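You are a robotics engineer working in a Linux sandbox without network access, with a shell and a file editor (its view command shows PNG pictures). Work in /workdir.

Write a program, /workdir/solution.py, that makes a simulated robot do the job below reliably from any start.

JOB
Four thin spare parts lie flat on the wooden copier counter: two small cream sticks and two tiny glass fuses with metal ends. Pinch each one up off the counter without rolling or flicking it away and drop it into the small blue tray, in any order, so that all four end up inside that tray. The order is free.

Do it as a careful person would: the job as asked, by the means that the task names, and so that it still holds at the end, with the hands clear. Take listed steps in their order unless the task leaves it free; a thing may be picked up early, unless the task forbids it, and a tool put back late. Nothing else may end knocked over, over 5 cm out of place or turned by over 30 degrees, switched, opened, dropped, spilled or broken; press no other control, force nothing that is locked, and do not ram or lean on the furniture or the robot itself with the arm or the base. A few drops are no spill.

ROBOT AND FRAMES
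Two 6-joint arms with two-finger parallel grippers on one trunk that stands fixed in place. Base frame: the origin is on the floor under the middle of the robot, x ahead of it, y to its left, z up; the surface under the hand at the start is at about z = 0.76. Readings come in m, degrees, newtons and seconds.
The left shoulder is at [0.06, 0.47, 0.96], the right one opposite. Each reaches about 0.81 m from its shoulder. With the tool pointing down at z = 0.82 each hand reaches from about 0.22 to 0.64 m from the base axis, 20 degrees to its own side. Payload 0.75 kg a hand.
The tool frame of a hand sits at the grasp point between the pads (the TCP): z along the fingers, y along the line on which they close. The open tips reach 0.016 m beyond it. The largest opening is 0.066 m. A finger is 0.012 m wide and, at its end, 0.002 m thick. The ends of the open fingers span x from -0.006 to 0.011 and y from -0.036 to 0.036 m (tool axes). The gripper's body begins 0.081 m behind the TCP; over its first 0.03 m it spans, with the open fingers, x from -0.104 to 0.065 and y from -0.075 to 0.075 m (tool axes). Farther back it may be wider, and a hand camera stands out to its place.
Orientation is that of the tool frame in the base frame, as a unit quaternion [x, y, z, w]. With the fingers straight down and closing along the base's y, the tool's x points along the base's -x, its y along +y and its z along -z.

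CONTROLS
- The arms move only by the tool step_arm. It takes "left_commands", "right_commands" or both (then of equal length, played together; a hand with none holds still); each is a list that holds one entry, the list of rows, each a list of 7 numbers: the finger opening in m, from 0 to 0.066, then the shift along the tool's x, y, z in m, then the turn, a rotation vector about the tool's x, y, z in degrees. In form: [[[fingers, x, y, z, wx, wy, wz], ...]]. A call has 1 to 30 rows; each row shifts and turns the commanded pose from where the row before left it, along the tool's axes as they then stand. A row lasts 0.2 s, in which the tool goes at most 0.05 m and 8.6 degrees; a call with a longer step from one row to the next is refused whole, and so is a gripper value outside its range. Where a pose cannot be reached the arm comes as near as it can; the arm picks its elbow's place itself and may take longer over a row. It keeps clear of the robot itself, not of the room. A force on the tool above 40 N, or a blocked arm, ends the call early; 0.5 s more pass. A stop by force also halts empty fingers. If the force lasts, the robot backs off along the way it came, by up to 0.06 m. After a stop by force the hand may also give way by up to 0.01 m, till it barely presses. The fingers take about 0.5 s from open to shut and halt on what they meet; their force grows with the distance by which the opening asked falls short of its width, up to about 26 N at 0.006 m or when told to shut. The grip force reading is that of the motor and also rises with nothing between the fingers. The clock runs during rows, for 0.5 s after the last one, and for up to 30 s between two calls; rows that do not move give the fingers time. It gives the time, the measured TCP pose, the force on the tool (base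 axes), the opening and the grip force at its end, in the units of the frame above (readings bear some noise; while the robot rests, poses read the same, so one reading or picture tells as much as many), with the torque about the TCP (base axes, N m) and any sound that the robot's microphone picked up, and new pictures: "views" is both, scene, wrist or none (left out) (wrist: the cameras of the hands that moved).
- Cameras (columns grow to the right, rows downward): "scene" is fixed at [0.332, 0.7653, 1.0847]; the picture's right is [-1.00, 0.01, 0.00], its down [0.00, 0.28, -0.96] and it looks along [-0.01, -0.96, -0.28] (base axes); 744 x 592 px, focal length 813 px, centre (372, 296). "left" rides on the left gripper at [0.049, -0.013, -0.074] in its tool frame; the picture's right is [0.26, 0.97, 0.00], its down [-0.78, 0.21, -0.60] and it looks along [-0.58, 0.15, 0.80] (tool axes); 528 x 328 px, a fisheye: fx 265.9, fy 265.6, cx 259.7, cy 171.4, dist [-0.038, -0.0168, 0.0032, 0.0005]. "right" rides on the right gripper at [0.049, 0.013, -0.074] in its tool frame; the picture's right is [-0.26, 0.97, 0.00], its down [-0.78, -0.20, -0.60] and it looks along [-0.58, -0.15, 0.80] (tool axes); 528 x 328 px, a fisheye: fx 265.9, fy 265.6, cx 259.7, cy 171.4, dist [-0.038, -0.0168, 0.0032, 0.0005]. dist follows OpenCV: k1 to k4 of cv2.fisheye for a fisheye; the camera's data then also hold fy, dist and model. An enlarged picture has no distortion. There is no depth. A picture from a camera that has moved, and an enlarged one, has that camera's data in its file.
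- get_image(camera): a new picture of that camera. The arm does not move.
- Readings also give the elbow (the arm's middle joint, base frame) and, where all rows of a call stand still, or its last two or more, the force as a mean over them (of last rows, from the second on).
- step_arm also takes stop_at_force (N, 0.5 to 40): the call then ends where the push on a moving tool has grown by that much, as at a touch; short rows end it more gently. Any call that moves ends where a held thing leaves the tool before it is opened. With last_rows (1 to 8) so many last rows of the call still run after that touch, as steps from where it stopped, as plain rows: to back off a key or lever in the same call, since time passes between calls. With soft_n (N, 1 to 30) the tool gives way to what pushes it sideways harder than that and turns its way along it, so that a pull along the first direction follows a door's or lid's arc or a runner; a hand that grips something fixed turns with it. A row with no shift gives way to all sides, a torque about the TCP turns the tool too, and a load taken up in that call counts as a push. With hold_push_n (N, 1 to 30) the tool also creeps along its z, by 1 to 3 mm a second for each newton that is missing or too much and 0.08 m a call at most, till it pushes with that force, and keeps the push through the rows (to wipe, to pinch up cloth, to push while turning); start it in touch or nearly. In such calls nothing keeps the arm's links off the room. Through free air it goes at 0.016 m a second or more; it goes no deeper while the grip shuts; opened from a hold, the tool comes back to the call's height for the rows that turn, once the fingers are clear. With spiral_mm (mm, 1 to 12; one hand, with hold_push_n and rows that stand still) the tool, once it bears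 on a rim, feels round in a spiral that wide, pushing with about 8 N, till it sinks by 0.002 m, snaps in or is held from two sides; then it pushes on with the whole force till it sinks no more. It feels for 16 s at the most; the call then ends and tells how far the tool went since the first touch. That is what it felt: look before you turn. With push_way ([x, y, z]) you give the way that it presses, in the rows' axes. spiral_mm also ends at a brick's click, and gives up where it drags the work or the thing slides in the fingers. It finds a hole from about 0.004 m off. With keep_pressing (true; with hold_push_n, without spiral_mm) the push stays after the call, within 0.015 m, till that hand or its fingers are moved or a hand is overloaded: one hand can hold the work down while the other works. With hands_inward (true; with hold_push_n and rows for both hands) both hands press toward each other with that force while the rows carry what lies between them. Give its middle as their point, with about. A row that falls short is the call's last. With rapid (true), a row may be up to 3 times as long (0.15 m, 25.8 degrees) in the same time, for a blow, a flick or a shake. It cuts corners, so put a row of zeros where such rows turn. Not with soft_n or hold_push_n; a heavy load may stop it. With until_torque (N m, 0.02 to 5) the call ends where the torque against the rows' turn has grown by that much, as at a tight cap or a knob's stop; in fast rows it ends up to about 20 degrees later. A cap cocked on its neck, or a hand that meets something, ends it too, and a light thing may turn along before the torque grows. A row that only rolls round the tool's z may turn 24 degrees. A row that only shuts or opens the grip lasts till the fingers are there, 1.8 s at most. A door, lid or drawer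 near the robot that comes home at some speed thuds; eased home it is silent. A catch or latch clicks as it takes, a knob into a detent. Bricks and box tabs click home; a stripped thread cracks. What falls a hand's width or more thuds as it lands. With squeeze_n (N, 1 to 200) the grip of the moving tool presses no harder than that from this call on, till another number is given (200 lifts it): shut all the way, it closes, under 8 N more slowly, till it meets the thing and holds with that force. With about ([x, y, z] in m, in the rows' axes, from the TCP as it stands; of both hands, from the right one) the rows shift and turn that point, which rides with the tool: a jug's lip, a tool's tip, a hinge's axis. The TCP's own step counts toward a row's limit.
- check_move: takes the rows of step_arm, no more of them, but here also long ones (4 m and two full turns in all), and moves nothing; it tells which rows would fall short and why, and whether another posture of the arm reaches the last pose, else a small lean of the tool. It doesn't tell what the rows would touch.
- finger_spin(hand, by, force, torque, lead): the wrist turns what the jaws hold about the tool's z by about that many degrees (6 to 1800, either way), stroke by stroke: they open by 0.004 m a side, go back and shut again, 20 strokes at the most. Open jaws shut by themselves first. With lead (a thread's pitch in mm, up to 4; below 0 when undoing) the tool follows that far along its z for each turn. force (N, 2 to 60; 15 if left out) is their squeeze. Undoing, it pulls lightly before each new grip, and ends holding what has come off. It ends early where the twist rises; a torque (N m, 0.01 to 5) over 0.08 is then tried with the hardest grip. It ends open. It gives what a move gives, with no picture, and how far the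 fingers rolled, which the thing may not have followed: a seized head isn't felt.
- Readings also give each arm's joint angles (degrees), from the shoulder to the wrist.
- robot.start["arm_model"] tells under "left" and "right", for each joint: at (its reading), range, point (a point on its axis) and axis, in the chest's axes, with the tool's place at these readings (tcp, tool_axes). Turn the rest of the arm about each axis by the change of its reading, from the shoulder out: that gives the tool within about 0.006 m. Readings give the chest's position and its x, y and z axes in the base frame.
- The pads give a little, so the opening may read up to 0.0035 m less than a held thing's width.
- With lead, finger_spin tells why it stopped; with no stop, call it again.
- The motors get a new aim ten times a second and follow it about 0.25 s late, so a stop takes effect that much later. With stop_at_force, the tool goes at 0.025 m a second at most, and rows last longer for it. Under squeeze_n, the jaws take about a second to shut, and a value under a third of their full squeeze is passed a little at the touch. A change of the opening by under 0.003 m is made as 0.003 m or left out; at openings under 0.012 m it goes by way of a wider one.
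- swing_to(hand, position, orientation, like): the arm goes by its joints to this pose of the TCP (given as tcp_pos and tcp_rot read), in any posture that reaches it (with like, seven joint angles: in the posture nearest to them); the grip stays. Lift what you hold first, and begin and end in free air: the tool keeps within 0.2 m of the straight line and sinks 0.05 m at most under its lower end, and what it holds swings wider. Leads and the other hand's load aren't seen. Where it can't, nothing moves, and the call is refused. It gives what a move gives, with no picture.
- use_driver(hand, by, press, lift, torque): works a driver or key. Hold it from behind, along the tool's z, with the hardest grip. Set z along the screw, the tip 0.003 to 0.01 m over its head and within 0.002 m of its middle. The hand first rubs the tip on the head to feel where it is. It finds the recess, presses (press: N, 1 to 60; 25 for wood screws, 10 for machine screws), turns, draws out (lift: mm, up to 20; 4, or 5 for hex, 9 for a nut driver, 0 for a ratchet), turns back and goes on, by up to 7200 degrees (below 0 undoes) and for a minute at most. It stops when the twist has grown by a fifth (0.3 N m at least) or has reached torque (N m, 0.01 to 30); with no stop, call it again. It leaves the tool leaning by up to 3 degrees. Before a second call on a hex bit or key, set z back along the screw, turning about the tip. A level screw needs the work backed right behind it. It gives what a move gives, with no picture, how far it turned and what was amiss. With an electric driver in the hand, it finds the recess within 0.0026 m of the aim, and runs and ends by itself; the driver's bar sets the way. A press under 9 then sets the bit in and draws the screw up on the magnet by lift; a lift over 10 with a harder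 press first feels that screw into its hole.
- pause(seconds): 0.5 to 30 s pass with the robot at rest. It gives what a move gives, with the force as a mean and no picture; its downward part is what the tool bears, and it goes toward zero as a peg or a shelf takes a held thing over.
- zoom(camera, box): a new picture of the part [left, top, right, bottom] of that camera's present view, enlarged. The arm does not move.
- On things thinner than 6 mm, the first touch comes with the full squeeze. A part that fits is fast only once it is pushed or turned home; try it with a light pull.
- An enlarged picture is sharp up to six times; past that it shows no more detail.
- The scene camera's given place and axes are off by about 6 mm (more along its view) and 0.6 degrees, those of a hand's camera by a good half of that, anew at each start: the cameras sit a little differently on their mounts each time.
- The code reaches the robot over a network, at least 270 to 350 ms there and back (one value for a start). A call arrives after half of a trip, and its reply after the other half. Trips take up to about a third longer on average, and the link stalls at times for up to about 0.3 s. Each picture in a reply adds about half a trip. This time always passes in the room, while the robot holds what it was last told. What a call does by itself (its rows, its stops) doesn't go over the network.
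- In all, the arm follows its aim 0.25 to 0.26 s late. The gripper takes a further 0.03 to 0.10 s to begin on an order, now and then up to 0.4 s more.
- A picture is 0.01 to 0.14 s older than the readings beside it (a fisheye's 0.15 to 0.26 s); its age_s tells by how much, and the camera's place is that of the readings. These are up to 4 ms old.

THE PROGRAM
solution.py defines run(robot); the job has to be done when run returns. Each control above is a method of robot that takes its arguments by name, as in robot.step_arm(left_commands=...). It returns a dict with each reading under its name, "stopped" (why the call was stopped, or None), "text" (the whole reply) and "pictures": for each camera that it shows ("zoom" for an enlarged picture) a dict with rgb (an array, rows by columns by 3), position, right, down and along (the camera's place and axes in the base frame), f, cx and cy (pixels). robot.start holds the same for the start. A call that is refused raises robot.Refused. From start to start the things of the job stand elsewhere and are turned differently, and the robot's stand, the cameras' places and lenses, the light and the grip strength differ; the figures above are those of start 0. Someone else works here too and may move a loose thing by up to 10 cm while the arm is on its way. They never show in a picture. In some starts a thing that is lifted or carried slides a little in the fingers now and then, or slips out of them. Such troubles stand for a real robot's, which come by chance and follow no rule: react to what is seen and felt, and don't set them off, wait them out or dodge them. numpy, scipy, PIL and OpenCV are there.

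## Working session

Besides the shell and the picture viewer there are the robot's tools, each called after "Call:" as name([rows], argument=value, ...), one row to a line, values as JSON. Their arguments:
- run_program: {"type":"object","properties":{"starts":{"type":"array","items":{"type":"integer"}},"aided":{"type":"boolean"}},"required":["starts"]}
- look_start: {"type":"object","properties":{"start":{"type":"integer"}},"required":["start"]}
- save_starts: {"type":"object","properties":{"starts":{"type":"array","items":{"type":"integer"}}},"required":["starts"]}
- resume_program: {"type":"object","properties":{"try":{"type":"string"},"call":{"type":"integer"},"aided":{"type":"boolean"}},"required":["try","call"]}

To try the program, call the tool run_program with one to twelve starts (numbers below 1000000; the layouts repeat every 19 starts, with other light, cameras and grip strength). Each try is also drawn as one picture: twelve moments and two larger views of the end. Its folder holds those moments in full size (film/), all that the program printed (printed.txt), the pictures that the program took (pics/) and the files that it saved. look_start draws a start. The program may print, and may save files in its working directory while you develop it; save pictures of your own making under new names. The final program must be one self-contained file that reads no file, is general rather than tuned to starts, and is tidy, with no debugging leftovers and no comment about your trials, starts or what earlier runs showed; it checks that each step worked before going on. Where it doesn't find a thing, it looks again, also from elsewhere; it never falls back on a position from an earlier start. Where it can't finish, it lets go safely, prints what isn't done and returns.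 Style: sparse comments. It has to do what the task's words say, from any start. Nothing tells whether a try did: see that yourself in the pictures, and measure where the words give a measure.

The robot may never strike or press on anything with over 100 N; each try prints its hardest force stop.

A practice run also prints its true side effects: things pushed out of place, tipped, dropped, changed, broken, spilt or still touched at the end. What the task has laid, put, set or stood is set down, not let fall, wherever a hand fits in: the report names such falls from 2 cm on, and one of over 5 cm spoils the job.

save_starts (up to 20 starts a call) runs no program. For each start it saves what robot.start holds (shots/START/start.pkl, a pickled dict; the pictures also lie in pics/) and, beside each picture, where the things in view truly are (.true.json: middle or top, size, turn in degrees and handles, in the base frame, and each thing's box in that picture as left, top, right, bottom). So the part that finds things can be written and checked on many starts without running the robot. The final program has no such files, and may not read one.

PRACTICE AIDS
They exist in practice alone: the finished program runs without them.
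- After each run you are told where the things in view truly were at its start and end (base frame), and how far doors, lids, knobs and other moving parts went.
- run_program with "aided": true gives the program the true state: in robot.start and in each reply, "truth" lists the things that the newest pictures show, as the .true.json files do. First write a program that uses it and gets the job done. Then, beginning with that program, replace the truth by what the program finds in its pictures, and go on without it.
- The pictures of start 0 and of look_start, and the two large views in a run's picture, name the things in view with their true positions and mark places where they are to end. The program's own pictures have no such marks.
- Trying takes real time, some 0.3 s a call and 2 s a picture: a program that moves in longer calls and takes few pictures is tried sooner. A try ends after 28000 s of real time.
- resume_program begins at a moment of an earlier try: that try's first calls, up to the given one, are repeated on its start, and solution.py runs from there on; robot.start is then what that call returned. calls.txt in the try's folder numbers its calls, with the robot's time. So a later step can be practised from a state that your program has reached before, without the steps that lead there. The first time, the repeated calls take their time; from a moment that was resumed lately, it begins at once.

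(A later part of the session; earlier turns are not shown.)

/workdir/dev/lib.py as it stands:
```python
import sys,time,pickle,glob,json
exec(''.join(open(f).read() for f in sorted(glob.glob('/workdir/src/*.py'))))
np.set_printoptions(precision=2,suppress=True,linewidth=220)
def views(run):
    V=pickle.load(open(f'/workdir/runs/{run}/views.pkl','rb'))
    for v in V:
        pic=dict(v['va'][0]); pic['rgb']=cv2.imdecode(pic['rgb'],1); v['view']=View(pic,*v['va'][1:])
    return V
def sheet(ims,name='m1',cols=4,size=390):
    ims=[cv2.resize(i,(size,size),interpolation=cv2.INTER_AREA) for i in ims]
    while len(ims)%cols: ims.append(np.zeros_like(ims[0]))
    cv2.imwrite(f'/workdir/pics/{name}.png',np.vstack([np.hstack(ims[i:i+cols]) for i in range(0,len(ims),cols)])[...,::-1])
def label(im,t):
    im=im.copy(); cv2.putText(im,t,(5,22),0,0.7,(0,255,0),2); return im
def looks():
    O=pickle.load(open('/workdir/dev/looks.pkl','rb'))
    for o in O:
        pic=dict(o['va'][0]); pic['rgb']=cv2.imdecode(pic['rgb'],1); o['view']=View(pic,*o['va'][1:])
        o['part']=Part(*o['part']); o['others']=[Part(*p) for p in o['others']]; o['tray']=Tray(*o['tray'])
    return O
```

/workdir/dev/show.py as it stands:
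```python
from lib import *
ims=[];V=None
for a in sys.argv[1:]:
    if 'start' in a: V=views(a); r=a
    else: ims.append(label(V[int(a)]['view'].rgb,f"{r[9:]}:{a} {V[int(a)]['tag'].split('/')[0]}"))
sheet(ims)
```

View /workdir/pics/m1.png

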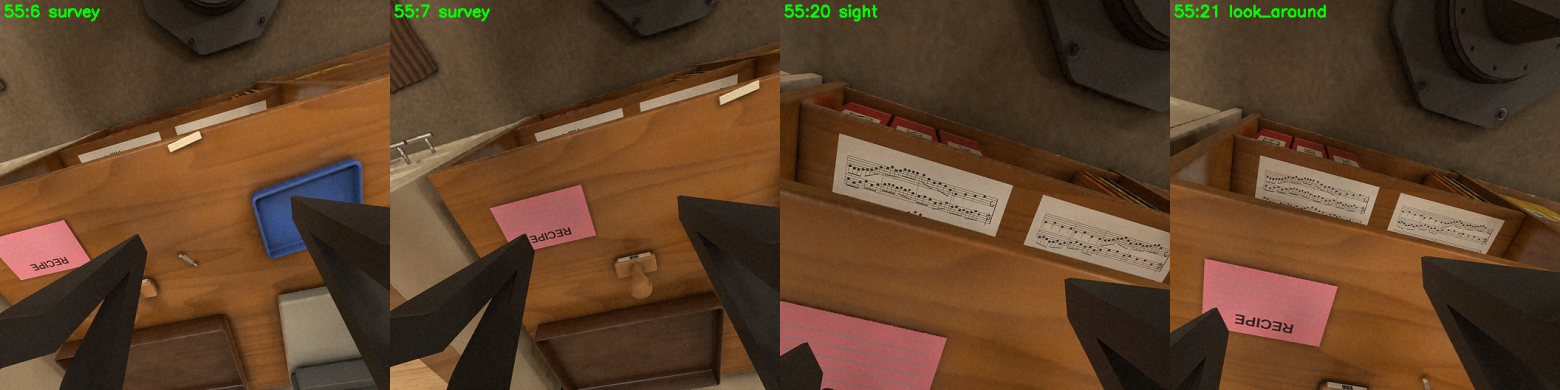

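Call:
run_program(starts=[57,58,59,60,61,62,63,64,65,66,67,68])

```text
start 57: the program ran to its end; ended at 311 s after 162 calls; force stops 0; side effects: none; picture: runs/019_start57/film.png
truly, at the start (base frame, m): bridge saddle middle [0.53, 0.192, 0.762], turned 154.0 degrees; label dish top [0.415, 0.057, 0.764], turned 11.0 degrees; bridge saddle middle [0.48, -0.275, 0.762], turned -46.0 degrees; glass fuse middle [0.371, 0.22, 0.763], turned 166.0 degrees; glass fuse middle [0.413, -0.113, 0.763], turned 40.0 degrees; label dish middle [0.415, 0.057, 0.77], turned 11.0 degrees; card in a pouch middle [0.45, 0.35, 0.761], turned -87.0 degrees; rubber stamp middle [0.53, -0.32, 0.799], turned -90.0 degrees
truly, at the end (base frame, m): bridge saddle middle [0.39, 0.039, 0.766], turned 110.0 degrees; label dish top [0.415, 0.057, 0.764], turned 11.0 degrees; bridge saddle middle [0.416, 0.059, 0.766], turned 104.0 degrees; glass fuse middle [0.442, 0.046, 0.767], turned -61.0 degrees; glass fuse middle [0.392, 0.065, 0.767], turned -53.0 degrees; card in a pouch middle [0.45, 0.35, 0.761], turned -87.0 degrees; index card middle [0.43, -0.43, 0.761], turned -90.0 degrees; rubber stamp middle [0.53, -0.32, 0.799], turned -90.0 degrees; card in a pouch middle [0.45, 0.52, 0.761], turned -90.0 degrees; pouch press power switch middle [0.575, 0.5, 0.787], turned to -0.0 degrees (shut 0.0, open 46.0); label dish middle [0.415, 0.057, 0.77], turned 11.0 degrees; copier copy button middle [0.427, 0.73, 1.004], slid to -0.0 (shut 0.0, open 0.003); pouch press lid middle [0.706, 0.44, 0.855], turned to -0.0 degrees (shut 0.0, open 85.0); pouch press middle [0.709, 0.44, 0.81], turned -90.0 degrees
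truly, parts that move: pouch press power switch turns from 0 (shut) to 46 (open) degrees: -0 at the start, -0 to -0 on the way, -0 at the end; copier copy button slides from 0 (shut) to 3 (open) mm: -0 at the start, -0 to -0 on the way, -0 at the end; pouch press lid turns from 0 (shut) to 85 (open) degrees: -0 at the start, -0 to -0 on the way, -0 at the end; comb punch lever turns from 0 (shut) to 60 (open) degrees: -0 at the start, -0 to -0 on the way, -0 at the end
Setback: the part isn't where it was seen
All parts are in the tray.

start 58: the program ran to its end; ended at 325 s after 166 calls; force stops 0; side effects: none; picture: runs/019_start58/film.png
truly, at the start (base frame, m): bridge saddle middle [0.563, 0.122, 0.762], turned 132.0 degrees; label dish top [0.435, -0.029, 0.764], turned 123.0 degrees; bridge saddle middle [0.459, -0.15, 0.762], turned -150.0 degrees; glass fuse middle [0.551, 0.248, 0.763], turned 14.0 degrees; glass fuse middle [0.453, -0.29, 0.763], turned -68.0 degrees; label dish middle [0.435, -0.029, 0.77], turned 123.0 degrees; rubber stamp middle [0.53, -0.32, 0.799], turned -90.0 degrees; index card middle [0.43, -0.43, 0.761], turned -90.0 degrees; card in a pouch middle [0.45, 0.35, 0.761], turned -87.0 degrees
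truly, at the end (base frame, m): bridge saddle middle [0.421, -0.009, 0.766], turned 51.0 degrees; label dish top [0.435, -0.029, 0.764], turned 123.0 degrees; bridge saddle middle [0.44, 0.006, 0.766], turned -150.0 degrees; glass fuse middle [0.424, -0.036, 0.767], turned -78.0 degrees; glass fuse middle [0.448, -0.047, 0.767], turned -54.0 degrees; card in a pouch middle [0.45, 0.35, 0.761], turned -87.0 degrees; index card middle [0.43, -0.43, 0.761], turned -90.0 degrees; rubber stamp middle [0.53, -0.32, 0.799], turned -90.0 degrees; card in a pouch middle [0.45, 0.52, 0.761], turned -90.0 degrees; label dish middle [0.435, -0.029, 0.77], turned 123.0 degrees; copier copy button middle [0.427, 0.73, 1.004], slid to -0.0 (shut 0.0, open 0.003); pouch press lid middle [0.706, 0.44, 0.855], turned to -0.0 degrees (shut 0.0, open 85.0); pouch press middle [0.709, 0.44, 0.81], turned -90.0 degrees
truly, parts that move: copier copy button slides from 0 (shut) to 3 (open) mm: -0 at the start, -0 to -0 on the way, -0 at the end; pouch press lid turns from 0 (shut) to 85 (open) degrees: -0 at the start, -0 to -0 on the way, -0 at the end; comb punch lever turns from 0 (shut) to 60 (open) degrees: -0 at the start, -0 to -0 on the way, -0 at the end; pouch press power switch turns from 0 (shut) to 46 (open) degrees: -0 at the start, -0 to -0 on the way, -0 at the end
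Setback: the part isn't where it was seen
Setback: the part isn't where it was seen
Setback: the part isn't where it was seen
All parts are in the tray.

start 59: the program ran to its end; ended at 287 s after 164 calls; force stops 0; side effects: none; picture: runs/019_start59/film.png
truly, at the start (base frame, m): bridge saddle middle [0.358, 0.043, 0.762], turned 130.0 degrees; label dish top [0.393, -0.083, 0.764], turned -85.0 degrees; bridge saddle middle [0.481, -0.118, 0.762], turned 83.0 degrees; glass fuse middle [0.542, 0.101, 0.763], turned -101.0 degrees; glass fuse middle [0.49, -0.248, 0.763], turned -34.0 degrees; label dish middle [0.393, -0.083, 0.77], turned -85.0 degrees; rubber stamp middle [0.53, -0.37, 0.799], turned -90.0 degrees; card in a pouch middle [0.45, 0.3, 0.761], turned -87.0 degrees; index card middle [0.43, -0.48, 0.761], turned -90.0 degrees
truly, at the end (base frame, m): bridge saddle middle [0.383, -0.094, 0.766], turned 148.0 degrees; label dish top [0.393, -0.083, 0.764], turned -85.0 degrees; bridge saddle middle [0.405, -0.119, 0.766], turned 128.0 degrees; glass fuse middle [0.393, -0.065, 0.767], turned -146.0 degrees; glass fuse middle [0.395, -0.106, 0.767], turned -36.0 degrees; card in a pouch middle [0.45, 0.3, 0.761], turned -87.0 degrees; rubber stamp middle [0.53, -0.37, 0.799], turned -90.0 degrees; index card middle [0.43, -0.48, 0.761], turned -90.0 degrees; card in a pouch middle [0.45, 0.47, 0.761], turned -90.0 degrees; label dish middle [0.393, -0.083, 0.77], turned -85.0 degrees; pouch press power switch middle [0.575, 0.45, 0.787], turned to -0.0 degrees (shut 0.0, open 46.0); copier copy button middle [0.427, 0.68, 1.004], slid to -0.0 (shut 0.0, open 0.003); pouch press lid middle [0.706, 0.39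, 0.855], turned to -0.0 degrees (shut 0.0, open 85.0); pouch press middle [0.709, 0.39, 0.81], turned -90.0 degrees
truly, parts that move: pouch press power switch turns from 0 (shut) to 46 (open) degrees: -0 at the start, -0 to -0 on the way, -0 at the end; copier copy button slides from 0 (shut) to 3 (open) mm: -0 at the start, -0 to -0 on the way, -0 at the end; pouch press lid turns from 0 (shut) to 85 (open) degrees: -0 at the start, -0 to -0 on the way, -0 at the end; comb punch lever turns from 0 (shut) to 60 (open) degrees: -0 at the start, -0 to -0 on the way, -0 at the end
Setback: the part isn't where it was seen
Setback: the part isn't where it was seen
All parts are in the tray.

start 60: the program ran to its end; ended at 243 s after 133 calls; force stops 0; side effects: none; picture: runs/019_start60/film.png
truly, at the start (base frame, m): bridge saddle middle [0.401, 0.302, 0.762], turned 160.0 degrees; label dish top [0.408, 0.088, 0.764], turned -119.0 degrees; bridge saddle middle [0.492, -0.131, 0.762], turned -137.0 degrees; glass fuse middle [0.451, 0.276, 0.763], turned -16.0 degrees; glass fuse middle [0.452, -0.049, 0.763], turned 128.0 degrees; card in a pouch middle [0.4, 0.4, 0.761], turned -87.0 degrees; label dish middle [0.408, 0.088, 0.77], turned -119.0 degrees; rubber stamp middle [0.48, -0.27, 0.799], turned -90.0 degrees; comb punch lever middle [0.729, 0.12, 1.026], turned to -0.0 degrees (shut 0.0, open 60.0); index card middle [0.38, -0.38, 0.761], turned -90.0 degrees; card in a pouch middle [0.4, 0.57, 0.761], turned -90.0 degrees
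truly, at the end (base frame, m): bridge saddle middle [0.391, 0.084, 0.766], turned -154.0 degrees; label dish top [0.408, 0.088, 0.764], turned -119.0 degrees; bridge saddle middle [0.42, 0.083, 0.766], turned -140.0 degrees; glass fuse middle [0.43, 0.103, 0.767], turned -106.0 degrees; glass fuse middle [0.412, 0.116, 0.767], turned 123.0 degrees; index card middle [0.38, -0.38, 0.761], turned -90.0 degrees; card in a pouch middle [0.4, 0.4, 0.761], turned -87.0 degrees; rubber stamp middle [0.48, -0.27, 0.799], turned -90.0 degrees; label dish middle [0.408, 0.088, 0.77], turned -119.0 degrees; card in a pouch middle [0.4, 0.57, 0.761], turned -90.0 degrees; pouch press power switch middle [0.525, 0.55, 0.787], turned to -0.0 degrees (shut 0.0, open 46.0); pouch press lid middle [0.656, 0.49, 0.855], turned to -0.0 degrees (shut 0.0, open 85.0); pouch press middle [0.659, 0.49, 0.81], turned -90.0 degrees; pupil tray middle [0.7, -0.31, 0.78], turned -90.0 degrees; comb punch lever middle [0.729, 0.12, 1.026], turned to -0.0 degrees (shut 0.0, open 60.0)
truly, parts that move: comb punch lever turns from 0 (shut) to 60 (open) degrees: -0 at the start, -0 to -0 on the way, -0 at the end; pouch press power switch turns from 0 (shut) to 46 (open) degrees: -0 at the start, -0 to -0 on the way, -0 at the end; pouch press lid turns from 0 (shut) to 85 (open) degrees: -0 at the start, -0 to -0 on the way, -0 at the end
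All parts are in the tray.

start 61: the program ran to its end; ended at 265 s after 141 calls; force stops 0; side effects: none; picture: runs/019_start61/film.png
truly, at the start (base frame, m): bridge saddle middle [0.308, -0.017, 0.762], turned 55.0 degrees; label dish top [0.459, -0.009, 0.764], turned 113.0 degrees; bridge saddle middle [0.323, -0.121, 0.762], turned -59.0 degrees; glass fuse middle [0.445, 0.179, 0.763], turned -17.0 degrees; glass fuse middle [0.394, -0.383, 0.763], turned 150.0 degrees; rubber stamp middle [0.48, -0.37, 0.799], turned -90.0 degrees; label dish middle [0.459, -0.009, 0.77], turned 113.0 degrees; index card middle [0.38, -0.48, 0.761], turned -90.0 degrees; card in a pouch middle [0.4, 0.3, 0.761], turned -87.0 degrees
truly, at the end (base frame, m): bridge saddle middle [0.449, 0.012, 0.766], turned 29.0 degrees; label dish top [0.459, -0.009, 0.764], turned 113.0 degrees; bridge saddle middle [0.485, -0.035, 0.766], turned -66.0 degrees; glass fuse middle [0.45, -0.026, 0.767], turned -93.0 degrees; glass fuse middle [0.48, 0.003, 0.767], turned 37.0 degrees; card in a pouch middle [0.4, 0.3, 0.761], turned -87.0 degrees; rubber stamp middle [0.48, -0.37, 0.799], turned -90.0 degrees; card in a pouch middle [0.4, 0.47, 0.761], turned -90.0 degrees; index card middle [0.38, -0.48, 0.761], turned -90.0 degrees; pouch press lid middle [0.656, 0.39, 0.855], turned to -0.0 degrees (shut 0.0, open 85.0); pouch press middle [0.659, 0.39, 0.81], turned -90.0 degrees; label dish middle [0.459, -0.009, 0.77], turned 113.0 degrees; pupil tray middle [0.7, -0.41, 0.78], turned -90.0 degrees
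truly, parts that move: pouch press lid turns from 0 (shut) to 85 (open) degrees: -0 at the start, -0 to -0 on the way, -0 at the end; comb punch lever turns from 0 (shut) to 60 (open) degrees: -0 at the start, -0 to -0 on the way, -0 at the end; pouch press power switch turns from 0 (shut) to 46 (open) degrees: -0 at the start, -0 to -0 on the way, -0 at the end
All parts are in the tray.

start 62: the program ran to its end; ended at 228 s after 133 calls; force stops 0; side effects: none; picture: runs/019_start62/film.png
truly, at the start (base frame, m): bridge saddle middle [0.335, 0.248, 0.762], turned 140.0 degrees; label dish top [0.363, -0.015, 0.764], turned -172.0 degrees; bridge saddle middle [0.31, -0.206, 0.762], turned -33.0 degrees; glass fuse middle [0.471, 0.181, 0.763], turned 97.0 degrees; glass fuse middle [0.382, -0.175, 0.763], turned -71.0 degrees; label dish middle [0.363, -0.015, 0.77], turned -172.0 degrees; rubber stamp middle [0.48, -0.32, 0.799], turned -90.0 degrees; card in a pouch middle [0.4, 0.35, 0.761], turned -87.0 degrees; index card middle [0.38, -0.43, 0.761], turned -90.0 degrees; comb punch lever middle [0.729, 0.07, 1.026], turned to -0.0 degrees (shut 0.0, open 60.0); comb punch middle [0.68, 0.07, 0.81], turned -90.0 degrees
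truly, at the end (base frame, m): bridge saddle middle [0.338, -0.012, 0.766], turned 5.0 degrees; label dish top [0.363, -0.015, 0.764], turned -172.0 degrees; bridge saddle middle [0.364, -0.009, 0.766], turned -33.0 degrees; glass fuse middle [0.405, -0.02, 0.767], turned 7.0 degrees; glass fuse middle [0.375, -0.025, 0.767], turned -27.0 degrees; card in a pouch middle [0.4, 0.35, 0.761], turned -87.0 degrees; rubber stamp middle [0.48, -0.32, 0.799], turned -90.0 degrees; index card middle [0.38, -0.43, 0.761], turned -90.0 degrees; card in a pouch middle [0.4, 0.52, 0.761], turned -90.0 degrees; pouch press lid middle [0.656, 0.44, 0.855], turned to -0.0 degrees (shut 0.0, open 85.0); pouch press middle [0.659, 0.44, 0.81], turned -90.0 degrees; label dish middle [0.363, -0.015, 0.77], turned -172.0 degrees; pupil tray middle [0.7, -0.36, 0.78], turned -90.0 degrees
truly, parts that move: comb punch lever turns from 0 (shut) to 60 (open) degrees: -0 at the start, -0 to -0 on the way, -0 at the end; pouch press lid turns from 0 (shut) to 85 (open) degrees: -0 at the start, -0 to -0 on the way, -0 at the end
All parts are in the tray.

start 63: the program ran to its end; ended at 271 s after 153 calls; force stops 0; side effects: none; picture: runs/019_start63/film.png
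truly, at the start (base frame, m): bridge saddle middle [0.483, -0.007, 0.762], turned -172.0 degrees; label dish top [0.343, -0.048, 0.764], turned -60.0 degrees; bridge saddle middle [0.507, -0.142, 0.762], turned 52.0 degrees; glass fuse middle [0.303, 0.178, 0.763], turned -30.0 degrees; glass fuse middle [0.396, -0.209, 0.763], turned -19.0 degrees; label dish middle [0.343, -0.048, 0.77], turned -60.0 degrees; card in a pouch middle [0.4, 0.3, 0.761], turned -87.0 degrees; rubber stamp middle [0.48, -0.37, 0.799], turned -90.0 degrees; comb punch lever middle [0.729, 0.02, 1.026], turned to -0.0 degrees (shut 0.0, open 60.0); index card middle [0.38, -0.48, 0.761], turned -90.0 degrees; card in a pouch middle [0.4, 0.47, 0.761], turned -90.0 degrees; pouch press power switch middle [0.525, 0.45, 0.787], turned to -0.0 degrees (shut 0.0, open 46.0); pouch press lid middle [0.656, 0.39, 0.855], turned to -0.0 degrees (shut 0.0, open 85.0)
truly, at the end (base frame, m): bridge saddle middle [0.317, -0.03, 0.766], turned -170.0 degrees; label dish top [0.343, -0.048, 0.764], turned -60.0 degrees; bridge saddle middle [0.349, -0.058, 0.766], turned -22.0 degrees; glass fuse middle [0.339, -0.022, 0.767], turned -16.0 degrees; glass fuse middle [0.366, -0.065, 0.767], turned -5.0 degrees; card in a pouch middle [0.4, 0.3, 0.761], turned -87.0 degrees; rubber stamp middle [0.48, -0.37, 0.799], turned -90.0 degrees; card in a pouch middle [0.4, 0.47, 0.761], turned -90.0 degrees; index card middle [0.38, -0.48, 0.761], turned -90.0 degrees; pouch press power switch middle [0.525, 0.45, 0.787], turned to -0.0 degrees (shut 0.0, open 46.0); pouch press lid middle [0.656, 0.39, 0.855], turned to -0.0 degrees (shut 0.0, open 85.0); label dish middle [0.343, -0.048, 0.77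], turned -60.0 degrees; pouch press middle [0.659, 0.39, 0.81], turned -90.0 degrees; pupil tray middle [0.7, -0.41, 0.78], turned -90.0 degrees
truly, parts that move: comb punch lever turns from 0 (shut) to 60 (open) degrees: -0 at the start, -0 to -0 on the way, -0 at the end; pouch press power switch turns from 0 (shut) to 46 (open) degrees: -0 at the start, -0 to -0 on the way, -0 at the end; pouch press lid turns from 0 (shut) to 85 (open) degrees: -0 at the start, -0 to -0 on the way, -0 at the end; copier copy button slides from 0 (shut) to 3 (open) mm: -0 at the start, -0 to -0 on the way, -0 at the end
All parts are in the tray.

start 64: the program ran to its end; ended at 240 s after 135 calls; force stops 0; side effects: none; picture: runs/019_start64/film.png
truly, at the start (base frame, m): bridge saddle middle [0.328, 0.149, 0.762], turned 108.0 degrees; label dish top [0.379, 0.021, 0.764], turned -103.0 degrees; bridge saddle middle [0.483, -0.175, 0.762], turned 35.0 degrees; glass fuse middle [0.475, 0.221, 0.763], turned -101.0 degrees; glass fuse middle [0.419, -0.267, 0.763], turned -15.0 degrees; label dish middle [0.379, 0.021, 0.77], turned -103.0 degrees; card in a pouch middle [0.4, 0.35, 0.761], turned -87.0 degrees; rubber stamp middle [0.48, -0.32, 0.799], turned -90.0 degrees; index card middle [0.38, -0.43, 0.761], turned -90.0 degrees; comb punch lever middle [0.729, 0.07, 1.026], turned to -0.0 degrees (shut 0.0, open 60.0)
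truly, at the end (base frame, m): bridge saddle middle [0.385, 0.043, 0.766], turned 79.0 degrees; label dish top [0.379, 0.021, 0.764], turned -103.0 degrees; bridge saddle middle [0.362, 0.001, 0.766], turned 125.0 degrees; glass fuse middle [0.366, 0.024, 0.767], turned 81.0 degrees; glass fuse middle [0.38, -0.006, 0.767], turned 148.0 degrees; card in a pouch middle [0.4, 0.35, 0.761], turned -87.0 degrees; rubber stamp middle [0.48, -0.32, 0.799], turned -90.0 degrees; index card middle [0.38, -0.43, 0.761], turned -90.0 degrees; card in a pouch middle [0.4, 0.52, 0.761], turned -90.0 degrees; pouch press power switch middle [0.525, 0.5, 0.787], turned to -0.0 degrees (shut 0.0, open 46.0); pouch press lid middle [0.656, 0.44, 0.855], turned to -0.0 degrees (shut 0.0, open 85.0); label dish middle [0.379, 0.021, 0.77], turned -103.0 degrees; copier copy button middle [0.377, 0.73, 1.004], slid to -0.0 (shut 0.0, open 0.003); pouch press middle [0.659, 0.44, 0.81], turned -90.0 degrees; pupil tray middle [0.7, -0.36, 0.78], turned -90.0 degrees
truly, parts that move: comb punch lever turns from 0 (shut) to 60 (open) degrees: -0 at the start, -0 to -0 on the way, -0 at the end; pouch press power switch turns from 0 (shut) to 46 (open) degrees: -0 at the start, -0 to -0 on the way, -0 at the end; pouch press lid turns from 0 (shut) to 85 (open) degrees: -0 at the start, -0 to -0 on the way, -0 at the end; copier copy button slides from 0 (shut) to 3 (open) mm: -0 at the start, -0 to -0 on the way, -0 at the end
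All parts are in the tray.

start 65: the program ran to its end; ended at 218 s after 135 calls; force stops 0; side effects: none; picture: runs/019_start65/film.png
truly, at the start (base frame, m): bridge saddle middle [0.479, 0.143, 0.762], turned 73.0 degrees; label dish top [0.4, -0.085, 0.764], turned 61.0 degrees; bridge saddle middle [0.53, -0.178, 0.762], turned -65.0 degrees; glass fuse middle [0.351, 0.166, 0.763], turned -143.0 degrees; glass fuse middle [0.486, -0.215, 0.763], turned -53.0 degrees; rubber stamp middle [0.48, -0.37, 0.799], turned -90.0 degrees; label dish middle [0.4, -0.085, 0.77], turned 61.0 degrees; card in a pouch middle [0.4, 0.3, 0.761], turned -87.0 degrees; index card middle [0.38, -0.48, 0.761], turned -90.0 degrees; pupil tray middle [0.7, -0.41, 0.78], turned -90.0 degrees; comb punch lever middle [0.729, 0.02, 1.026], turned to -0.0 degrees (shut 0.0, open 60.0); card in a pouch middle [0.4, 0.47, 0.761], turned -90.0 degrees; pouch press power switch middle [0.525, 0.45, 0.787], turned to -0.0 degrees (shut 0.0, open 46.0); pouch press lid middle [0.656, 0.39, 0.855], turned to -0.0 degrees (shut 0.0, open 85.0); comb punch middle [0.68, 0.02, 0.81], turned -90.0 degrees
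truly, at the end (base frame, m): bridge saddle middle [0.4, -0.058, 0.766], turned 59.0 degrees; label dish top [0.4, -0.085, 0.764], turned 61.0 degrees; bridge saddle middle [0.382, -0.089, 0.766], turned -50.0 degrees; glass fuse middle [0.434, -0.08, 0.767], turned -29.0 degrees; glass fuse middle [0.39, -0.108, 0.767], turned 126.0 degrees; card in a pouch middle [0.4, 0.3, 0.761], turned -87.0 degrees; rubber stamp middle [0.48, -0.37, 0.799], turned -90.0 degrees; card in a pouch middle [0.4, 0.47, 0.761], turned -90.0 degrees; index card middle [0.38, -0.48, 0.761], turned -90.0 degrees; pouch press power switch middle [0.525, 0.45, 0.787], turned to -0.0 degrees (shut 0.0, open 46.0); label dish middle [0.4, -0.085, 0.77], turned 61.0 degrees; pouch press lid middle [0.656, 0.39, 0.855], turned to -0.0 degrees (shut 0.0, open 85.0); pouch press middle [0.659, 0.39, 0.81], turned -90.0 degrees; pupil tray middle [0.7, -0.41, 0.78], turned -90.0 degrees
truly, parts that move: comb punch lever turns from 0 (shut) to 60 (open) degrees: -0 at the start, -0 to -0 on the way, -0 at the end; pouch press power switch turns from 0 (shut) to 46 (open) degrees: -0 at the start, -0 to -0 on the way, -0 at the end; pouch press lid turns from 0 (shut) to 85 (open) degrees: -0 at the start, -0 to -0 on the way, -0 at the end
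All parts are in the tray.

start 66: the program ran to its end; ended at 233 s after 137 calls; force stops 0; side effects: none; picture: runs/019_start66/film.png
truly, at the start (base frame, m): bridge saddle middle [0.479, 0.119, 0.762], turned -167.0 degrees; label dish top [0.523, -0.022, 0.764], turned -130.0 degrees; bridge saddle middle [0.491, -0.146, 0.762], turned -77.0 degrees; glass fuse middle [0.574, 0.198, 0.763], turned 20.0 degrees; glass fuse middle [0.523, -0.267, 0.763], turned -162.0 degrees; rubber stamp middle [0.58, -0.32, 0.799], turned -90.0 degrees; label dish middle [0.523, -0.022, 0.77], turned -130.0 degrees; index card middle [0.48, -0.43, 0.761], turned -90.0 degrees; card in a pouch middle [0.5, 0.35, 0.761], turned -87.0 degrees
truly, at the end (base frame, m): bridge saddle middle [0.537, 0.006, 0.766], turned -138.0 degrees; label dish top [0.523, -0.022, 0.764], turned -130.0 degrees; bridge saddle middle [0.517, -0.049, 0.766], turned -60.0 degrees; glass fuse middle [0.523, 0.001, 0.767], turned 50.0 degrees; glass fuse middle [0.506, -0.022, 0.767], turned -100.0 degrees; card in a pouch middle [0.5, 0.35, 0.761], turned -87.0 degrees; index card middle [0.48, -0.43, 0.761], turned -90.0 degrees; rubber stamp middle [0.58, -0.32, 0.799], turned -90.0 degrees; card in a pouch middle [0.5, 0.52, 0.761], turned -90.0 degrees; copier copy button middle [0.477, 0.73, 1.004], slid to -0.0 (shut 0.0, open 0.003); label dish middle [0.523, -0.022, 0.77], turned -130.0 degrees
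truly, parts that move: copier copy button slides from 0 (shut) to 3 (open) mm: -0 at the start, -0 to -0 on the way, -0 at the end; comb punch lever turns from 0 (shut) to 60 (open) degrees: -0 at the start, -0 to -0 on the way, -0 at the end; pouch press power switch turns from 0 (shut) to 46 (open) degrees: -0 at the start, -0 to -0 on the way, -0 at the end; pouch press lid turns from 0 (shut) to 85 (open) degrees: -0 at the start, -0 to -0 on the way, -0 at the end
All parts are in the tray.

start 67: the program ran to its end; ended at 280 s after 162 calls; force stops 0; side effects: none; picture: runs/019_start67/film.png
truly, at the start (base frame, m): bridge saddle middle [0.352, 0.123, 0.762], turned -104.0 degrees; label dish top [0.414, -0.023, 0.764], turned -96.0 degrees; bridge saddle middle [0.567, -0.048, 0.762], turned 147.0 degrees; glass fuse middle [0.41, 0.104, 0.763], turned 40.0 degrees; glass fuse middle [0.561, -0.096, 0.763], turned 42.0 degrees; label dish middle [0.414, -0.023, 0.77], turned -96.0 degrees; card in a pouch middle [0.45, 0.35, 0.761], turned -87.0 degrees; rubber stamp middle [0.53, -0.32, 0.799], turned -90.0 degrees; index card middle [0.43, -0.43, 0.761], turned -90.0 degrees
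truly, at the end (base frame, m): bridge saddle middle [0.414, -0.011, 0.766], turned -71.0 degrees; label dish top [0.414, -0.023, 0.764], turned -96.0 degrees; bridge saddle middle [0.414, -0.041, 0.766], turned 145.0 degrees; glass fuse middle [0.405, 0.005, 0.767], turned -88.0 degrees; glass fuse middle [0.42, -0.059, 0.767], turned 132.0 degrees; card in a pouch middle [0.45, 0.35, 0.761], turned -87.0 degrees; index card middle [0.43, -0.43, 0.761], turned -90.0 degrees; rubber stamp middle [0.53, -0.32, 0.799], turned -90.0 degrees; card in a pouch middle [0.45, 0.52, 0.761], turned -90.0 degrees; label dish middle [0.414, -0.023, 0.77], turned -96.0 degrees; copier copy button middle [0.427, 0.73, 1.004], slid to -0.0 (shut 0.0, open 0.003); pouch press lid middle [0.706, 0.44, 0.855], turned to -0.0 degrees (shut 0.0, open 85.0); pouch press middle [0.709, 0.44, 0.81], turned -90.0 degrees
truly, parts that move: pouch press power switch turns from 0 (shut) to 46 (open) degrees: -0 at the start, -0 to -0 on the way, -0 at the end; copier copy button slides from 0 (shut) to 3 (open) mm: -0 at the start, -0 to -0 on the way, -0 at the end; pouch press lid turns from 0 (shut) to 85 (open) degrees: -0 at the start, -0 to -0 on the way, -0 at the end; comb punch lever turns from 0 (shut) to 60 (open) degrees: -0 at the start, -0 to -0 on the way, -0 at the end
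Setback: the left arm was stopped: stopped in row 5 (left hand): the held thing left the tool; the commanded pose is now the measured one
All parts are in the tray.

start 68: the program ran to its end; ended at 258 s after 142 calls; force stops 0; side effects: none; picture: runs/019_start68/film.png
truly, at the start (base frame, m): bridge saddle middle [0.339, -0.016, 0.762], turned -163.0 degrees; label dish top [0.459, -0.068, 0.764], turned -79.0 degrees; bridge saddle middle [0.314, -0.287, 0.762], turned 36.0 degrees; glass fuse middle [0.351, 0.04, 0.763], turned 148.0 degrees; glass fuse middle [0.309, -0.188, 0.763], turned -162.0 degrees; rubber stamp middle [0.48, -0.37, 0.799], turned -90.0 degrees; label dish middle [0.459, -0.068, 0.77], turned -79.0 degrees; index card middle [0.38, -0.48, 0.761], turned -90.0 degrees; card in a pouch middle [0.4, 0.3, 0.761], turned -87.0 degrees; comb punch lever middle [0.729, 0.02, 1.026], turned to -0.0 degrees (shut 0.0, open 60.0)
truly, at the end (base frame, m): bridge saddle middle [0.453, -0.093, 0.766], turned 138.0 degrees; label dish top [0.459, -0.068, 0.764], turned -79.0 degrees; bridge saddle middle [0.453, -0.046, 0.766], turned 22.0 degrees; glass fuse middle [0.47, -0.042, 0.767], turned -176.0 degrees; glass fuse middle [0.477, -0.09, 0.767], turned -169.0 degrees; card in a pouch middle [0.4, 0.3, 0.761], turned -87.0 degrees; rubber stamp middle [0.48, -0.37, 0.799], turned -90.0 degrees; card in a pouch middle [0.4, 0.47, 0.761], turned -90.0 degrees; index card middle [0.38, -0.48, 0.761], turned -90.0 degrees; copier copy button middle [0.377, 0.68, 1.004], slid to -0.0 (shut 0.0, open 0.003); pouch press lid middle [0.656, 0.39, 0.855], turned to -0.0 degrees (shut 0.0, open 85.0); label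 dish middle [0.459, -0.068, 0.77], turned -79.0 degrees; pouch press middle [0.659, 0.39, 0.81], turned -90.0 degrees; pupil tray middle [0.7, -0.41, 0.78], turned -90.0 degrees
truly, parts that move: comb punch lever turns from 0 (shut) to 60 (open) degrees: -0 at the start, -0 to -0 on the way, -0 at the end; copier copy button slides from 0 (shut) to 3 (open) mm: -0 at the start, -0 to -0 on the way, -0 at the end; pouch press lid turns from 0 (shut) to 85 (open) degrees: -0 at the start, -0 to -0 on the way, -0 at the end; pouch press power switch turns from 0 (shut) to 46 (open) degrees: -0 at the start, -0 to -0 on the way, -0 at the end
Setback: the part isn't where it was seen
All parts are in the tray.
```

```bash
cd /workdir; python3 dev/summ.py 019 | cut -c1-260
```

```text
== 019_start57
 |in0 z1 |S |in0 z5 |S
  18 r stick[479.3 -274.6] m0.38 | yaw45 lean-20 roll-3 skew0.2 off[9.1 -0.6 2.3] w8 open24 cost7.0 |touch 3.6 n6 miss[0.3 1.1 2.5] Fz16.8 |w0.0072 |in1 z13
  48 l fuse[370.1 215. ] m0.41 | yaw257 lean-5 roll-6 skew0 off[-1. 0. 1.4] w6 open20 cost1.3 |!! carry the part isn't where it was seen z15
  58 l fuse[376.7 125.7] m0.36 | yaw76 lean-5 roll0 skew0 off[1.7 0. 0.4] w6 open20 cost1.1 |touch -1.9 n6 miss[0.8 -0.5 2.7] Fz14.8 |w0.0057 |HIGH |w0.0053 |in2 z23 |in2 z24 |S |in2 z27 |S
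 102 r fuse[411.1 -115.3] m0.35 | yaw130 lean-0 roll0 skew0 off[0. 0. 0.] w6 open20 cost0.4 |touch 1.9 n5 miss[0.1 -0.2 2.4] Fz16.7 |w0.0053 |in3 z35
 130 l stick[527.9 192.8] m0.39 | yaw245 lean-0 roll0 skew0 off[0. 0. 0.] w8 open22 cost0.5 |touch -1.5 n6 miss[0.4 0.1 2.5] Fz8.8 |w0.0072 |HIGH |w0.0072 |in4 z41
== 019_start58
 |in0 z1 |S |in0 z5 |S
  19 l stick[568.9 128.7] m0.34 | yaw43 lean20 roll-3 skew-0.2 off[-1.1 -0.6 2.3] w8 open24 cost7.0 |touch 0.5 n6 miss[0. -0.2 2.5] Fz8.7 |w0.0073 |in1 z13
  48 r stick[332.5 -292.1] m0.47 |!! carry the part isn't where it was seen z14
  54 r fuse[460. -287.4] m0.42 | yaw22 lean15 roll0 skew0 off[0.3 0. 1.3] w6 open20 cost0.7 |touch -1.2 n6 miss[-0.5 -0.3 2.4] Fz18.1 |w0.0061 |in2 z22
  83 l fuse[555.6 254.9] m0.51 | yaw-76 lean5 roll-6 skew0 off[-4.3 0. 1.4] w6 open20 cost1.9 |touch -0.5 n5 miss[1. 0.3 2.4] Fz12. |w0.0061 |in3 z28
 112 r stick[333.2 -348.8] m0.72 |!! carry the part isn't where it was seen z29
 118 r stick[525.7 -313.7] m0.73 |!! carry the part isn't where it was seen z32 |in3 z35 |S |in3 z38 |S
 138 r stick[461.3 -150.3] m0.33 | yaw121 lean-0 roll0 skew0 off[0. 0. 0.] w8 open22 cost0.4 |touch -0.1 n5 miss[-0.2 -0.7 2.5] Fz9.6 |w0.0069 |in4 z46
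== 019_start59
 |in0 z1 |S |in0 z5 |S
  19 l stick[356.5 40.7] m0.31 | yaw220 lean-0 roll0 skew0 off[0. 0. 0.] w8 open22 cost0.8 |!! carry the part isn't where it was seen z10
  32 l stick[404.5 24.2] m0.34 | yaw223 lean15 roll0 skew0 off[-1. 0. 1.3] w8 open22 cost1.3 |!! carry the part isn't where it was seen z14
  42 l fuse[534.6 90.2] m0.33 | yaw-11 lean15 roll0 skew0 off[3. 0. 1.3] w6 open20 cost0.7 |touch -2.3 n7 miss[1.4 -0.6 2.1] Fz3.5 |w0.0054 |in1 z22
  72 r fuse[490.6 -247.7] m0.35 | yaw56 lean-0 roll0 skew0 off[2.7 0. 0. ] w6 open20 cost12.9 |touch -0.3 n5 miss[-0.1 -0.2 2.4] Fz12.4 |w0.0056 |in2 z28
  99 r stick[409.3 29.2] m0.35 | yaw43 lean20 roll0 skew0 off[7. 0. 1.7] w8 open22 cost1.4 |touch -2.9 n8 miss[1.6 1. 2.5] Fz11.1 |w0.0068 |HIGH |w0.0068 |in3 z34
 133 r stick[480.3 -118.9] m0.49 | yaw-7 lean10 roll0 skew-0.2 off[2. -0.4 0.9] w8 open24 cost6.1 |touch -0.7 n5 miss[1.1 0.7 2.7] Fz13.1 |w0.0072 |HIGH |w0.0072 |in4 z40
== 019_start60
 |in0 z1 |S |in0 z5 |S
  19 l stick[405.1 299.6] m0.36 | yaw249 lean-15 roll0 skew0 off[1. 0. 1.3] w8 open22 cost1.9 |touch 0.3 n6 miss[0.1 -0.3 2.4] Fz17.8 |w0.007 |in1 z13
  48 r stick[492.2 -132.1] m0.39 | yaw-48 lean-0 roll0 skew0 off[0. 0. 0.] w8 open22 cost0.5 |touch 2.1 n6 miss[0.8 1. 2.6] Fz7.5 |w0.007 |in2 z19
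  76 r fuse[454.3 -49.7] m0.40 | yaw37 lean10 roll0 skew0 off[2. 0. 0.9] w6 open20 cost0.3 |touch 0.7 n5 miss[1. 0. 2.5] Fz7.8 |w0.0062 |in3 z25
 105 l fuse[456.6 273.8] m0.46 | yaw75 lean5 roll0 skew0 off[1. 0. 0.4] w6 open20 cost0.8 |touch -0.9 n5 miss[0.1 0. 2.3] Fz15. |w0.0057 |in4 z31
== 019_start61
 |in0 z1 |S |in0 z5 |S
  18 r stick[324.5 -124.4] m0.28 | yaw31 lean-0 roll0 skew0 off[0. 0. 0.] w8 open22 cost0.0 |touch 1.3 n5 miss[-0.2 0.3 2.5] Fz15.5 |w0.0073 |in1 z13
  45 r stick[311.2 -22.2] m0.34 | yaw145 lean-0 roll0 skew0 off[0. 0. 0.] w8 open22 cost0.4 |touch 1.5 n5 miss[0.7 -0.7 2.5] Fz13.7 |w0.0073 |in2 z19
  73 l fuse[453.5 180.5] m0.41 | yaw71 lean10 roll0 skew0 off[2. 0. 0.9] w6 open20 cost1.1 |touch 4.2 n6 miss[0.6 -0.7 2.4] Fz18.1 |w0.006 |in3 z25 |in3 z26 |S |in3 z29 |S
 114 r fuse[398.5 -387.7] m0.48 | yaw61 lean-10 roll-11 skew0 off[-4.7 -0. 2.8] w6 open20 cost3.1 |touch 2.6 n4 miss[-0.8 -0.9 2.3] Fz21.4 |w0.0057 |in4 z37
== 019_start62
 |in0 z1 |S |in0 z5 |S
  18 r stick[308.1 -204.2] m0.33 | yaw57 lean5 roll0 skew0 off[1. 0. 0.4] w8 open22 cost0.1 |touch -0.3 n4 miss[-1.6 -1.3 2.4] Fz18.3 |w0.0072 |in1 z13
  45 l stick[335.7 243.6] m0.33 | yaw48 lean5 roll0 skew0 off[1. 0. 0.4] w8 open22 cost0.6 |touch -2.5 n6 miss[0.3 -0.8 2.1] Fz14.1 |w0.0072 |in2 z19
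  74 r fuse[381. -173.5] m0.37 | yaw18 lean-0 roll0 skew0 off[0. 0. 0.] w6 open20 cost0.0 |touch -1.1 n5 miss[-0.5 0.5 2.5] Fz13.7 |w0.0054 |in3 z25
 103 l fuse[468.7 171.5] m0.38 | yaw6 lean-0 roll0 skew0 off[0. 0. 0.] w6 open20 cost0.1 |touch -3.3 n7 miss[0.4 -0.6 2.5] Fz11.7 |w0.0058 |in4 z31
== 019_start63
 |in0 z1 |S |in0 z5 |S
  19 l fuse[304.4 176.3] m0.38 | yaw242 lean-10 roll0 skew0 off[-2. 0. 0.9] w6 open20 cost0.7 |touch -0.8 n6 miss[-0.4 0.5 2.4] Fz19. |w0.0055 |in1 z13
  48 r stick[516.2 -150. ] m0.40 | yaw143 lean-5 roll-3 skew0 off[-1. 0. 1.] w8 open22 cost1.6 |touch -1.0 n6 miss[-0.3 -0.4 2.2] Fz4.9 |w0.007 |in2 z19
  76 r fuse[399.7 -217.1] m0.45 | yaw72 lean-0 roll0 skew0 off[0. 0. 0.] w6 open20 cost0.1 |touch -1.2 n5 miss[0.6 -1.4 2.5] Fz15.9 |w0.0055 |in3 z25 |in3 z26 |S |in3 z29 |S
 118 r stick[481.6 -15.6] m0.33 | yaw98 lean25 roll-3 skew-0.2 off[6.9 -0.6 2.7] w8 open24 cost4.8 |touch -3.4 n8 miss[0.2 0.2 2.4] Fz8.7 |w0.0068 |HIGH |w0.0068 |in4 z37
== 019_start64
 |in0 z1 |S |in0 z5 |S
  19 l stick[333.2 156.3] m0.32 | yaw19 lean-0 roll0 skew0 off[0. 0. 0.] w8 open22 cost0.3 |touch 0.7 n6 miss[-0.5 -0.4 2.4] Fz13.9 |w0.007 |HIGH |w0.007 |in1 z13
  50 l fuse[480.8 225.1] m0.34 | yaw-10 lean-0 roll0 skew0 off[2.7 0. 0. ] w6 open20 cost0.1 |touch -1.5 n5 miss[-1.3 0. 2.5] Fz14.7 |w0.0057 |in2 z19
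  79 r fuse[420. -265.] m0.36 | yaw73 lean-5 roll-6 skew0 off[-1. 0. 1.4] w6 open20 cost0.8 |touch -0.1 n5 miss[-1. -0. 2.6] Fz16.4 |w0.0054 |in3 z25
 106 r stick[482.3 -171.6] m0.39 | yaw-55 lean-0 roll0 skew0 off[0. 0. 0.] w8 open22 cost0.5 |touch -0.3 n6 miss[0.1 0.3 2.5] Fz10. |w0.007 |in4 z31
== 019_start65
 |in0 z1 |S |in0 z5 |S
  19 l stick[485.1 137.3] m0.30 | yaw-19 lean5 roll0 skew0 off[1. 0. 0.4] w8 open22 cost0.1 |touch -0.2 n5 miss[0.3 -1.1 2.5] Fz9.6 |w0.0074 |in1 z13
  47 r fuse[498.2 -229.2] m0.35 | yaw34 lean-0 roll0 skew0 off[0. 0. 0.] w6 open20 cost0.0 |touch 0.8 n5 miss[-0.2 -0.5 2.5] Fz10.9 |w0.0052 |HIGH |w0.0052 |in2 z19
  77 r stick[536.8 -197. ] m0.37 | yaw23 lean5 roll0 skew0 off[1. 0. 0.4] w8 open22 cost0.5 |touch -1.4 n5 miss[0.9 0.2 2.5] Fz10.8 |w0.007 |in3 z25
 106 l fuse[352.4 165.7] m0.42 | yaw-55 lean-5 roll6 skew0 off[-1. 0. 1.4] w6 open20 cost0.8 |touch 0.4 n5 miss[-0.4 0.6 2.4] Fz15.3 |w0.0056 |in4 z31
== 019_start66
 |in0 z1 |S |in0 z5 |S
  19 l stick[478. 118.3] m0.29 | yaw-76 lean5 roll0 skew0 off[1. 0. 0.4] w8 open22 cost0.2 |touch -2.1 n5 miss[0.5 0.5 2.4] Fz15.4 |w0.0074 |in1 z14
  49 r stick[489.5 -134.1] m0.36 | yaw14 lean-0 roll0 skew0 off[0. 0. 0.] w8 open22 cost0.0 |touch -2.8 n7 miss[-0.2 0.6 2.4] Fz11.7 |w0.007 |in2 z20
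  78 r fuse[523. -254.4] m0.45 | yaw-71 lean10 roll0 skew0 off[2. 0. 0.9] w6 open20 cost0.9 |touch -2.9 n5 miss[1.3 0.6 2.2] Fz6.6 |w0.0056 |in3 z26
 106 l fuse[571.3 197.6] m0.51 | yaw-70 lean15 roll0 skew0 off[3. 0. 1.3] w6 open20 cost0.7 |touch -2.3 n8 miss[0.8 -0.1 2.6] Fz9.8 |w0.0056 |in4 z32
== 019_start67
 |in0 z1 |S |in0 z5 |S
  19 l stick[355.4 128.5] m0.34 | yaw-13 lean-0 roll0 skew0 off[4. 0. 0.] w8 open22 cost0.2 |touch 1.8 n6 miss[-0. -0.3 2.5] Fz18.1 |w0.0072 |in1 z13
  48 r stick[565.3 -45.7] m0.37 | yaw57 lean30 roll-3 skew0 off[-5. 0. 3.1] w8 open22 cost4.2 |touch -2.3 n7 miss[1. 1.7 1.6] Fz7.5 |w0.007 |in2 z19
  78 l fuse[414.4 109.8] m0.42 | yaw-50 lean10 roll0 skew0 off[2. 0. 0.9] w6 open20 cost0.3 |touch 0.8 n5 miss[0.1 0.4 2.5] Fz12.4 |w0.0061 |!! carry the left arm was stopped: stopped in row 5 (left hand): the held thing left the tool; the commanded pose is no
 102 l fuse[425.6 89.3] m0.43 | yaw-48 lean-0 roll0 skew0 off[0. 0. 0.] w6 open20 cost0.0 |touch 1.7 n6 miss[0.3 0.5 2.5] Fz15.9 |w0.0058 |in3 z31
 132 r fuse[560.1 -93.3] m0.48 | yaw-41 lean5 roll14 skew0 off[3.7 0. 2.3] w6 open16 cost7.4 |touch 0.5 n7 miss[0.7 0.2 2.6] Fz9.1 |w0.0061 |in4 z37
== 019_start68
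 |in0 z1 |S |in0 z5 |S
  18 r stick[341.8 -22.4] m0.33 | yaw108 lean-0 roll0 skew0 off[0. 0. 0.] w8 open22 cost0.2 |touch -0.4 n6 miss[0.6 0.1 2.5] Fz13.3 |w0.007 |in1 z13
  46 r stick[315.2 -290.2] m0.35 | yaw125 lean-0 roll0 skew0 off[0. 0. 0.] w8 open22 cost0.5 |touch 2.2 n4 miss[-0.5 -1. 2.1] Fz24.5 |w0.0074 |in2 z19
  72 r fuse[310.2 -191. ] m0.38 | yaw108 lean-0 roll0 skew0 off[0. 0. 0.] w6 open20 cost0.2 |touch 1.4 n5 miss[-0.2 -0.9 2.5] Fz21.2 |w0.0055 |in3 z25
 100 l fuse[353.6 34.3] m0.39 | yaw239 lean-0 roll0 skew0 off[0. 0. 0.] w6 open20 cost0.3 |!! carry the part isn't where it was seen z27
 111 r fuse[444.7 24.1] m0.35 | yaw49 lean20 roll-6 skew0 off[5.7 0. 2.7] w6 open20 cost3.1 |touch -3.5 n7 miss[1.5 0.9 2.5] Fz6.6 |w0.0059 |in4 z35
```

```bash
cd /workdir/dev; python3 show.py 019_start59 9 10 13 14; sed -n '/\[ 3[2-7] /p' ../runs/019_start59/log.txt | cut -c1-260
```

```text
[ 32 t70]       zoom 12 look_around/attempt/fetch
[ 32 t70]    find_parts -> (stick[404.5  24.2] y44 m0.34 [40.    9.13  0.89  0.57 -0.38 -1.22  0.    0.02 39.5   0.28  0.01 67.  ])
[ 32 t70] >> fetch (., stick[404.5  24.2] y44 m0.34 [40.    9.13  0.89  0.57 -0.38 -1.22  0.    0.02 39.5   0.28  0.01 67.  ])
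[ 32 t70]    plan_pinch -> pinch yaw224 lean-0 roll0 skew0 off[0. 0. 0.] w8 open22 cost0.4
[ 32 t70]    plan_pinch -> pinch yaw44 lean15 roll0 skew0 off[-1.   0.   1.3] w8 open22 cost0.7
[ 32 t70] >> carry (., left, stick[404.5  24.2] y44 m0.34 [40.    9.13  0.89  0.57 -0.38 -1.22  0.    0.02 39.5   0.28  0.01 67.  ])
[ 32 t70] >> approach (., left, stick[404.5  24.2] y44 m0.34 [40.    9.13  0.89  0.57 -0.38 -1.22  0.    0.02 39.5   0.28  0.01 67.  ])
[ 33 t76]       move l [401.8  47.5 120. ] R[-52.3  -2.    0. ] miss [ 1.1 -0.3 -1.6] D0.549 F [-14.4  16.6  -1.3] w66.1 g0.0
[ 34 t76]       zoom 13 sight/approach/carry/attempt/fetch
[ 34 t76]    find_parts -> (stick[408.8  29.9] y43 m0.34 [39.5   8.62  0.88  0.55 -0.38 -1.09  0.    0.02 39.5   0.    0.01 38.  ])
[ 34 t76]    find_tray -> tray[387.  -93.6] y-86.1
[ 34 t76]    plan_pinch -> pinch yaw223 lean15 roll0 skew0 off[-1.   0.   1.3] w8 open22 cost1.3
[ 35 t82]       move l [418.3  38.9 120. ] R[-137.7  -15.2    4.1] miss [ 0.8 -0.3  0.9] D0.553 F [-8.6  7.2  1. ] w22.5 g0.1
[ 36 t84]       move l [418.3  38.9  46.3] R[-136.6  -15.     0. ] miss [-1.  -0.4  1.5] D0.555 F [-11.4  11.9   2.2] w22.5 g0.0
[ 37 t84]       zoom 14 sight/approach/carry/attempt/fetch
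[ 37 t84]    find_parts -> ()
[ 37 t84] !! approach the part isn't where it was seen
[ 37 t84] !! carry the part isn't where it was seen
[ 37 t84] >> let_go (., left)
```

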